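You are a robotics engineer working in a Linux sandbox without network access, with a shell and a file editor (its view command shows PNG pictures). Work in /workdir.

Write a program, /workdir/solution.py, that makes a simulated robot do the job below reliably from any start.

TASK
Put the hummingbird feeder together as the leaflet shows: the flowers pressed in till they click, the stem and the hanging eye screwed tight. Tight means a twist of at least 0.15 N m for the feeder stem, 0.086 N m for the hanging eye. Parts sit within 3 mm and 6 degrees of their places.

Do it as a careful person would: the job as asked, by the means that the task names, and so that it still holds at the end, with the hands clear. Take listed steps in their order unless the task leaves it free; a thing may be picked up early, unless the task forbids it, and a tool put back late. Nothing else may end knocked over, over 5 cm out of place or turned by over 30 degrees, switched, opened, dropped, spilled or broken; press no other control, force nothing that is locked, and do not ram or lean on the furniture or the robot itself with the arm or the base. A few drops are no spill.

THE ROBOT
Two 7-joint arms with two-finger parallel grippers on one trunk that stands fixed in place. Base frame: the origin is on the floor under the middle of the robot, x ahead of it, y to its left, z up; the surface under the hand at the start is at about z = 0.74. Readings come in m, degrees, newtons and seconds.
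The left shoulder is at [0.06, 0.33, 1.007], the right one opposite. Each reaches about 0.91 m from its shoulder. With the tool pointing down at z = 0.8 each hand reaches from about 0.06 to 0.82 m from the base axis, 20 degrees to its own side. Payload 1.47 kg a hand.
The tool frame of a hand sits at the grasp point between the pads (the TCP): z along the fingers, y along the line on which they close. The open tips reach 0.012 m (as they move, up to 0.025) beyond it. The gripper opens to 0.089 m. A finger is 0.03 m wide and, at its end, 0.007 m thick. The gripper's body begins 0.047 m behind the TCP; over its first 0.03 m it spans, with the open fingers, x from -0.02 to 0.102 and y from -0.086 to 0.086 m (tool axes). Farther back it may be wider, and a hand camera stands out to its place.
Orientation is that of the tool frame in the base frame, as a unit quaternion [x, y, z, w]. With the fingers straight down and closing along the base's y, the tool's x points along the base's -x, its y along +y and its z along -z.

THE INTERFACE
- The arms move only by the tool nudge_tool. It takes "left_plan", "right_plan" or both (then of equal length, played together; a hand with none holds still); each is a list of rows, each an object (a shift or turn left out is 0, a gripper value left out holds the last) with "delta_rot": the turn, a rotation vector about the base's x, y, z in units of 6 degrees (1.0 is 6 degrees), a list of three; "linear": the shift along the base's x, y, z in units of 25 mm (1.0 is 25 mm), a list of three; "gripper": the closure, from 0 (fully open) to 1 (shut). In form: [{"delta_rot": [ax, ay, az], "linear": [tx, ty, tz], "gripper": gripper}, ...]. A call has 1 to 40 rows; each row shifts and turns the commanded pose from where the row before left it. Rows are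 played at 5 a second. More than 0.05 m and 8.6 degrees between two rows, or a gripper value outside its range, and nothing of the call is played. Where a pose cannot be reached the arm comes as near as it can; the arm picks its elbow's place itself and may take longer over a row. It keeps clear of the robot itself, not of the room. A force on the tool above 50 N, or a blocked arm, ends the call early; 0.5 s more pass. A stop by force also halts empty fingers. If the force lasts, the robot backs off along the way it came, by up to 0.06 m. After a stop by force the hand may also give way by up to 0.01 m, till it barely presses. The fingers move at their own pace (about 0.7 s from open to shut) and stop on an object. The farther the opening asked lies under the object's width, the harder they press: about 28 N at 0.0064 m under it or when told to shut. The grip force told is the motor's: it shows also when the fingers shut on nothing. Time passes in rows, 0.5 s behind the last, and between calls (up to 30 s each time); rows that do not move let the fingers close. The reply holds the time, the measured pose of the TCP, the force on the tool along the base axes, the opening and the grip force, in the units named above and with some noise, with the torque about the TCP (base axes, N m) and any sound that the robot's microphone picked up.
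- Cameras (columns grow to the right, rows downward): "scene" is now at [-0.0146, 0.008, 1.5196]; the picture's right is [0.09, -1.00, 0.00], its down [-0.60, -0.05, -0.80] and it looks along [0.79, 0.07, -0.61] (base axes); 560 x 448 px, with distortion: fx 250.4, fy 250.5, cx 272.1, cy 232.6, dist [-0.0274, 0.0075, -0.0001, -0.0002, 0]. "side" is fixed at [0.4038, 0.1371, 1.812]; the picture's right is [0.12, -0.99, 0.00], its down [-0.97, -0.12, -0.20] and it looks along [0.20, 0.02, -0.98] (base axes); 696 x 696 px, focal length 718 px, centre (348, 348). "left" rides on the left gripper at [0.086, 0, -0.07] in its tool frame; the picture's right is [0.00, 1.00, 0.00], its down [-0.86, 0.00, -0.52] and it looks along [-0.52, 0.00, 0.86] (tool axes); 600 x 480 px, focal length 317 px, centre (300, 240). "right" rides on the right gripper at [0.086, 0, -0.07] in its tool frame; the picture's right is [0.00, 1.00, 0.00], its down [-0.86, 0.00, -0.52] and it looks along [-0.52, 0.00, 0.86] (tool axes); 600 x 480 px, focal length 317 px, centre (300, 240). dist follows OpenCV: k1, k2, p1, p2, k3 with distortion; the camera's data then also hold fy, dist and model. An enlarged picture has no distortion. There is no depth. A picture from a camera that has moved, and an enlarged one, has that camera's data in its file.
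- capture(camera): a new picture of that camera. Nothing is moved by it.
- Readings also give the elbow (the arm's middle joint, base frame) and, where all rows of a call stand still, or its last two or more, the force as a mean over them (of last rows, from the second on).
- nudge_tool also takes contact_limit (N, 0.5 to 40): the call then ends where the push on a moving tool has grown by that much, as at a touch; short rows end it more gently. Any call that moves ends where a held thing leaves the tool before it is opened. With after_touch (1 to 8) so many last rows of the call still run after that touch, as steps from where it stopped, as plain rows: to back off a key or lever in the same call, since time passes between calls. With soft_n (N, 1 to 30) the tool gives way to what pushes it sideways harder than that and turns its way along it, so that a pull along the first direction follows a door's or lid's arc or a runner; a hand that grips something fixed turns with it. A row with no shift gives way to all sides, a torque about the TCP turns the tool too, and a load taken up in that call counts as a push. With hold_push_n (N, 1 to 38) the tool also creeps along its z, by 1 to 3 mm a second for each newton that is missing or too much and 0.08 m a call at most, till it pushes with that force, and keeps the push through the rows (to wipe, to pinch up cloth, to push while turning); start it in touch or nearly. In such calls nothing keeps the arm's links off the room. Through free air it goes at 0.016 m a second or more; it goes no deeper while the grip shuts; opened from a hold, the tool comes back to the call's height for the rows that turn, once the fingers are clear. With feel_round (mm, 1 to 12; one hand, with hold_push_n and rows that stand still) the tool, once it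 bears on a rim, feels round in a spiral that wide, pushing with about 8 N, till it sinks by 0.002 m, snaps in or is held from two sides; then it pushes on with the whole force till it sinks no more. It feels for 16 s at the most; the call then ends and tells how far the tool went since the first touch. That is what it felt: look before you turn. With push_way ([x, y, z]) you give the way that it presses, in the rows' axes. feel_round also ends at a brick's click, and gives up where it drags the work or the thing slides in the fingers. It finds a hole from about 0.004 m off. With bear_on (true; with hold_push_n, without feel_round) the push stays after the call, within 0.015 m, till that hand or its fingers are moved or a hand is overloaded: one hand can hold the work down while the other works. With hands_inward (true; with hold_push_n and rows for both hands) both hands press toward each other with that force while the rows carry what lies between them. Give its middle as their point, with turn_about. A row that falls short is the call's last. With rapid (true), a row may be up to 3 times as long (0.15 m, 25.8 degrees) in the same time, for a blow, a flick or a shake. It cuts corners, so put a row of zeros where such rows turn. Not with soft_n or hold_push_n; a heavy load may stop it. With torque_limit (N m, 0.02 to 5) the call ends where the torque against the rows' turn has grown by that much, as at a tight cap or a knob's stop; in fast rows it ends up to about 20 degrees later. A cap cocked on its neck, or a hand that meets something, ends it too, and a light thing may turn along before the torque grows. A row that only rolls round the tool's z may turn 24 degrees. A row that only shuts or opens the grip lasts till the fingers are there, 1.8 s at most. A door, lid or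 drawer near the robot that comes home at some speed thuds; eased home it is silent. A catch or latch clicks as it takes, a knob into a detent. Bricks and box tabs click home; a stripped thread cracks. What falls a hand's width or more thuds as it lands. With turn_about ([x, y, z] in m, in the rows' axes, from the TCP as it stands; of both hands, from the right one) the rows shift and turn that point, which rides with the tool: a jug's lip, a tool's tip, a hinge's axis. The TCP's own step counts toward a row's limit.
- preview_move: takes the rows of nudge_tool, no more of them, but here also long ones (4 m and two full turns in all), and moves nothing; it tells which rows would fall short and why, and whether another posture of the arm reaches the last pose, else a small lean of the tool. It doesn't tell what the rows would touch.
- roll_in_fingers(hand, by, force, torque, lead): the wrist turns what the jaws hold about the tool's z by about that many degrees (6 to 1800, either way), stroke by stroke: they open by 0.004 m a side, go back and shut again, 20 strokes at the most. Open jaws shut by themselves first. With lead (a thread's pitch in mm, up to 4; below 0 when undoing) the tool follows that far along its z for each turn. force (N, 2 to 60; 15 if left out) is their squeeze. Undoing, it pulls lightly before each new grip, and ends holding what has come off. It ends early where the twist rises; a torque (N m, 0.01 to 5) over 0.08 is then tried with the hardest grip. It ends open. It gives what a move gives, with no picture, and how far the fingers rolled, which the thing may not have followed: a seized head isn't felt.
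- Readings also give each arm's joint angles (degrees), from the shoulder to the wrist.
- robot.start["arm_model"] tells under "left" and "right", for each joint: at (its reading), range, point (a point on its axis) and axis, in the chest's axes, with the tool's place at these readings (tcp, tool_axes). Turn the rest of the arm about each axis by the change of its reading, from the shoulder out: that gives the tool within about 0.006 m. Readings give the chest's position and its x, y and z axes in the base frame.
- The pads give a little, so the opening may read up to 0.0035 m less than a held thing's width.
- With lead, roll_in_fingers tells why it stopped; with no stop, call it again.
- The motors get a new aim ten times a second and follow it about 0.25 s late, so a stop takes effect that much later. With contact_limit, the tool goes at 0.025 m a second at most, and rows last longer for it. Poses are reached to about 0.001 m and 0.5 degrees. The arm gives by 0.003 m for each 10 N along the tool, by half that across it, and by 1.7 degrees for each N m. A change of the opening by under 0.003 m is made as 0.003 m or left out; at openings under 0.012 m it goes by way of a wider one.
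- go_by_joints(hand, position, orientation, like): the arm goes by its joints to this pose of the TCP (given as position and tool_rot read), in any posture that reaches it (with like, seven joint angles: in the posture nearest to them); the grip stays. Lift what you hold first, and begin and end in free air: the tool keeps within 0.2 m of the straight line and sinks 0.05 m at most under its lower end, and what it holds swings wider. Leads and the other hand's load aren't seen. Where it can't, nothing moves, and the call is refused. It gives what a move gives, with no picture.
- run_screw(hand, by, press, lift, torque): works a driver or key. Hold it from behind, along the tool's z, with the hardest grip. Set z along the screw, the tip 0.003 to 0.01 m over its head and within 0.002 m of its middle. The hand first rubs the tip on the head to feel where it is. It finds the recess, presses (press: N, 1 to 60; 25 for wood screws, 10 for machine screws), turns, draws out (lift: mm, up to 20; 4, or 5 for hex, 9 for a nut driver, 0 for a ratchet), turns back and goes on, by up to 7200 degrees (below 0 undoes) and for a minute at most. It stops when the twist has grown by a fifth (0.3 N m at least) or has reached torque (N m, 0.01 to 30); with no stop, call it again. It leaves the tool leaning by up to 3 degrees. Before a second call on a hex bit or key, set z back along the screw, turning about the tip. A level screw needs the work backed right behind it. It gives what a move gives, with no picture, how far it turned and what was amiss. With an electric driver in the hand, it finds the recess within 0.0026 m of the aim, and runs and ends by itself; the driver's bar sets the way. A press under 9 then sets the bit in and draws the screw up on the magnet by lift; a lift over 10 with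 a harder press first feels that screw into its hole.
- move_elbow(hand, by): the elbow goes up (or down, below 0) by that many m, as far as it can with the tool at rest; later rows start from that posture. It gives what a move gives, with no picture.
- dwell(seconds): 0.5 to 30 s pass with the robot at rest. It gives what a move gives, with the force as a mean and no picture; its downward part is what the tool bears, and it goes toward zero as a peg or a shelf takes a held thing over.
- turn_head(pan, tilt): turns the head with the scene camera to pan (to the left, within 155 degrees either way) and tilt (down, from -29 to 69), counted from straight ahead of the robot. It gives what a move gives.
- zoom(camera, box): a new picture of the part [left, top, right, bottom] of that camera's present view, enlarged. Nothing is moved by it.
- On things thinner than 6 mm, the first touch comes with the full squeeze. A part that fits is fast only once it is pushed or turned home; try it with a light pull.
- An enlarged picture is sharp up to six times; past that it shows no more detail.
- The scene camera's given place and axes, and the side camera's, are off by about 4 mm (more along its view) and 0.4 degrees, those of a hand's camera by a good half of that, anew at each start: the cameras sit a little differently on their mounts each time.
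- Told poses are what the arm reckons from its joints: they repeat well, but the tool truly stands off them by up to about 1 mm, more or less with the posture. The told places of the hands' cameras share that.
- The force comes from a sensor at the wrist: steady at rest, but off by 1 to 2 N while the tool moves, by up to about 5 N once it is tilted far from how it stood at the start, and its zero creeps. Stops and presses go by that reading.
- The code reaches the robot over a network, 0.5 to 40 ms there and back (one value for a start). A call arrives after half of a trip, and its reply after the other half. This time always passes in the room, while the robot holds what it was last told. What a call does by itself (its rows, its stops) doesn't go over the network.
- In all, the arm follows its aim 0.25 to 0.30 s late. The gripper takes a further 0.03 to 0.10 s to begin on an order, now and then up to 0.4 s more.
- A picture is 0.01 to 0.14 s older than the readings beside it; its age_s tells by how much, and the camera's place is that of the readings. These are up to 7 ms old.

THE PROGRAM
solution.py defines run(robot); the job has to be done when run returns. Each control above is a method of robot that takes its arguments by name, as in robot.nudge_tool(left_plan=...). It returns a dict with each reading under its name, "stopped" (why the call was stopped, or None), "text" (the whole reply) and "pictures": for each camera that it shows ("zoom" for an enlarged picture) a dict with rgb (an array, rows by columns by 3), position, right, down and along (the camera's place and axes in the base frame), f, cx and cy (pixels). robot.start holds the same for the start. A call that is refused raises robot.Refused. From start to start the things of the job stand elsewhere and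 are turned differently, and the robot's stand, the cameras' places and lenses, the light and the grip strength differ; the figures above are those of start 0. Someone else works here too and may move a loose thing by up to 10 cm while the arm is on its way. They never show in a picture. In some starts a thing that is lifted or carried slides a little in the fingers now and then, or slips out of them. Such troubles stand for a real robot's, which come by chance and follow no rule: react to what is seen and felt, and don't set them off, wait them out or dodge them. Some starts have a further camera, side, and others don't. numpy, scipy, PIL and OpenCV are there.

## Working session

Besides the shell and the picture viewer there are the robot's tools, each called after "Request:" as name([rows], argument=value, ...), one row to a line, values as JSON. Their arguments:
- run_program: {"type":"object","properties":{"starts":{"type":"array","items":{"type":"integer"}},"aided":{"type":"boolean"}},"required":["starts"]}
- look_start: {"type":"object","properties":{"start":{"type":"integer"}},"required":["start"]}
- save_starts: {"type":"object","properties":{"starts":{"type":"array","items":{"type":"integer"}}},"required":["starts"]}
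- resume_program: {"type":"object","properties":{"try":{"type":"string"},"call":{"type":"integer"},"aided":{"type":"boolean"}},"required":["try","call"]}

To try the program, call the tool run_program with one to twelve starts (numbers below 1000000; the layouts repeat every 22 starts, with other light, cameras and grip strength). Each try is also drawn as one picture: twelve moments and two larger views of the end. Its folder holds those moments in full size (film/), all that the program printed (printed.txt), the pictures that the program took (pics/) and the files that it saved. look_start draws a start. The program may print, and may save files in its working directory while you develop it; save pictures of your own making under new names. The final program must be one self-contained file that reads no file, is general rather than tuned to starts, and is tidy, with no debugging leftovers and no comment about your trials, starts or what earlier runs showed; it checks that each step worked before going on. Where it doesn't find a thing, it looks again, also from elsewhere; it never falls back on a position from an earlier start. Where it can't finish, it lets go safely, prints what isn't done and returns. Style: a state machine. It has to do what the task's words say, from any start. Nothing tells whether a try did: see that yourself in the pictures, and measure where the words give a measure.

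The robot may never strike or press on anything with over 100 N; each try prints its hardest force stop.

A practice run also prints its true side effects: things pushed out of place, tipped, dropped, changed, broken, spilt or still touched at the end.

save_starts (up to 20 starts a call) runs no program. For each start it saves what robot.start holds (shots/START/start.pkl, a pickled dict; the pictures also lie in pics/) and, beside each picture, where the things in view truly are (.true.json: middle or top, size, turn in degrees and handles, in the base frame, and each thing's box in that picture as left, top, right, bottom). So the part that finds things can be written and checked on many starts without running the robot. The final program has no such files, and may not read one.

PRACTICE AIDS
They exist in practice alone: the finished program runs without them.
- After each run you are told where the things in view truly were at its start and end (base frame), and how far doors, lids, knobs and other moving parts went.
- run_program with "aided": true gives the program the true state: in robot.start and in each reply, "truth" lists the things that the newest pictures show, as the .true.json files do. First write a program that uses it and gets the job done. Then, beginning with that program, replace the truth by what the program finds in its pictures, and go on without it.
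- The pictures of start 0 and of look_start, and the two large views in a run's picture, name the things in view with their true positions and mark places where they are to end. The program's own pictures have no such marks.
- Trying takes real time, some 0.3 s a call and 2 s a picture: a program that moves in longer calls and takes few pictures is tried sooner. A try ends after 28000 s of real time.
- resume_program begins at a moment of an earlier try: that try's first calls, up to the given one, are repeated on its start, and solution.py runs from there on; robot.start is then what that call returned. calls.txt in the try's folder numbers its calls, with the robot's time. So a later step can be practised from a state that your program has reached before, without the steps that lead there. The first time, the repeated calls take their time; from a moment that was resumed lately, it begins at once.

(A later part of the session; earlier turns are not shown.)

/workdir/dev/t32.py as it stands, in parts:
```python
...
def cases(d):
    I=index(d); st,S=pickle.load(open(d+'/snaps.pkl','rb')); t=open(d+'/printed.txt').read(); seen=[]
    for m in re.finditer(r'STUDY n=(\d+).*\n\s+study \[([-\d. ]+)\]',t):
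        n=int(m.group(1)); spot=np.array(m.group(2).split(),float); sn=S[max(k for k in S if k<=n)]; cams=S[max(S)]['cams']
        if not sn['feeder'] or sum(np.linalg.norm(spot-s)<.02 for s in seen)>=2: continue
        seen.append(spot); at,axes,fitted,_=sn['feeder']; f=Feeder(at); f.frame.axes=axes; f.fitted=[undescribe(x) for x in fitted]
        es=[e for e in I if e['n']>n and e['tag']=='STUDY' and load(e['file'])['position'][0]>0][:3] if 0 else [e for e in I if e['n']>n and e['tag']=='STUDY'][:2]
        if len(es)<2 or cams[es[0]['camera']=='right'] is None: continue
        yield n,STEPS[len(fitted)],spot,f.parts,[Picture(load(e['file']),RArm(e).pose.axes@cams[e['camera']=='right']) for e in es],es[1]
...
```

View /workdir/v/m.png

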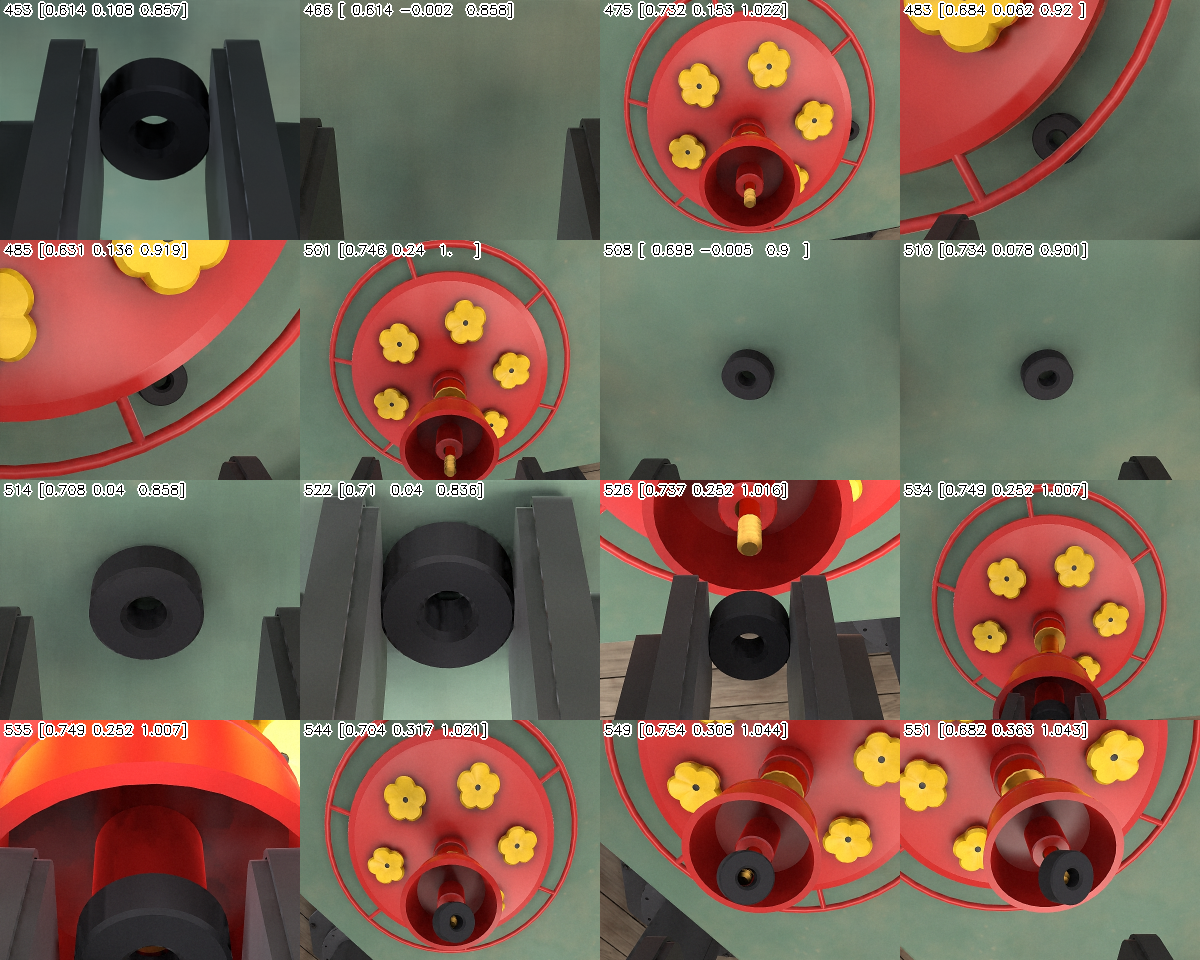

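```bash
cd /workdir && md5sum solution.py runs/052_start500/solution.py runs/053_start521/solution.py && grep -H Setback runs/05[23]_start*/printed.txt | sed 's/runs\/05._start//; s/\/printed.txt//; s/; the commanded.*//' ; echo; grep -l "The feeder is assembled" runs/05[23]_start*/printed.txt | wc -l; echo; for d in $(ls runs | grep -E '^0[0-4]' | awk -F_ '{print $1}' | uniq); do f=$(ls -d runs/${d}_* | head -1); n=$(ls -d runs/${d}_* | wc -l); t=$(grep -c truth $f/solution.py 2>/dev/null); [ "$t" = "0" ] && echo "$d n=$n $(basename $f) last: $(tail -1 $f/printed.txt | cut -c1-100)"; done; grep -n -E "open\(|truth|#D|note\(" solution.py | grep -v -E "arm\.open|def open|self\.open" | head
```

```text
6b6cf998c0907d6df079deef46f13cb9  solution.py
6b6cf998c0907d6df079deef46f13cb9  runs/052_start500/solution.py
6b6cf998c0907d6df079deef46f13cb9  runs/053_start521/solution.py
500:Setback in APPROACH: the cover is not as it was seen
508:Setback in APPROACH: the ant moat is not as it was seen
510:Setback in AIM: stopped in row 5 (left hand): the held thing left the tool
510:Setback in APPROACH: the flower is not as it was seen
511:Setback in GRIP: stopped in row 3 (left hand): the held thing left the tool
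513:Setback in AIM: the seal has slid too far in the fingers
514:Setback in AIM: stopped in row 10 (left hand): the held thing left the tool
514:Setback in APPROACH: the hanging eye is not as it was seen
515:Setback in GRIP: stopped in row 3 (left hand): the held thing left the tool
515:Setback in GRIP: stopped in row 3 (left hand): the held thing left the tool
518:Setback in GRIP: the fingers did not shut on the seal
519:Setback in APPROACH: the seal is not as it was seen
519:Setback in CHECK: the seal is not in its seat
520:Setback in AIM: stopped in row 4 (right hand): the held thing left the tool
520:Setback in GRIP: the fingers did not shut on the seal
520:Setback in SET_DOWN: stopped in row 11 (right hand): the held thing left the tool
521:Setback in AIM: the seal has slid too far in the fingers
521:Setback in AIM: the seal has slid too far in the fingers

22

015 n=1 015_start1 last: 120    120    118    107     57    -17!   -55!   -92!  -125!
042 n=11 042_start100 last: The feeder is assembled.
048 n=11 048_start300 last: The feeder is assembled.
049 n=11 049_start311 last: The feeder is assembled.
```

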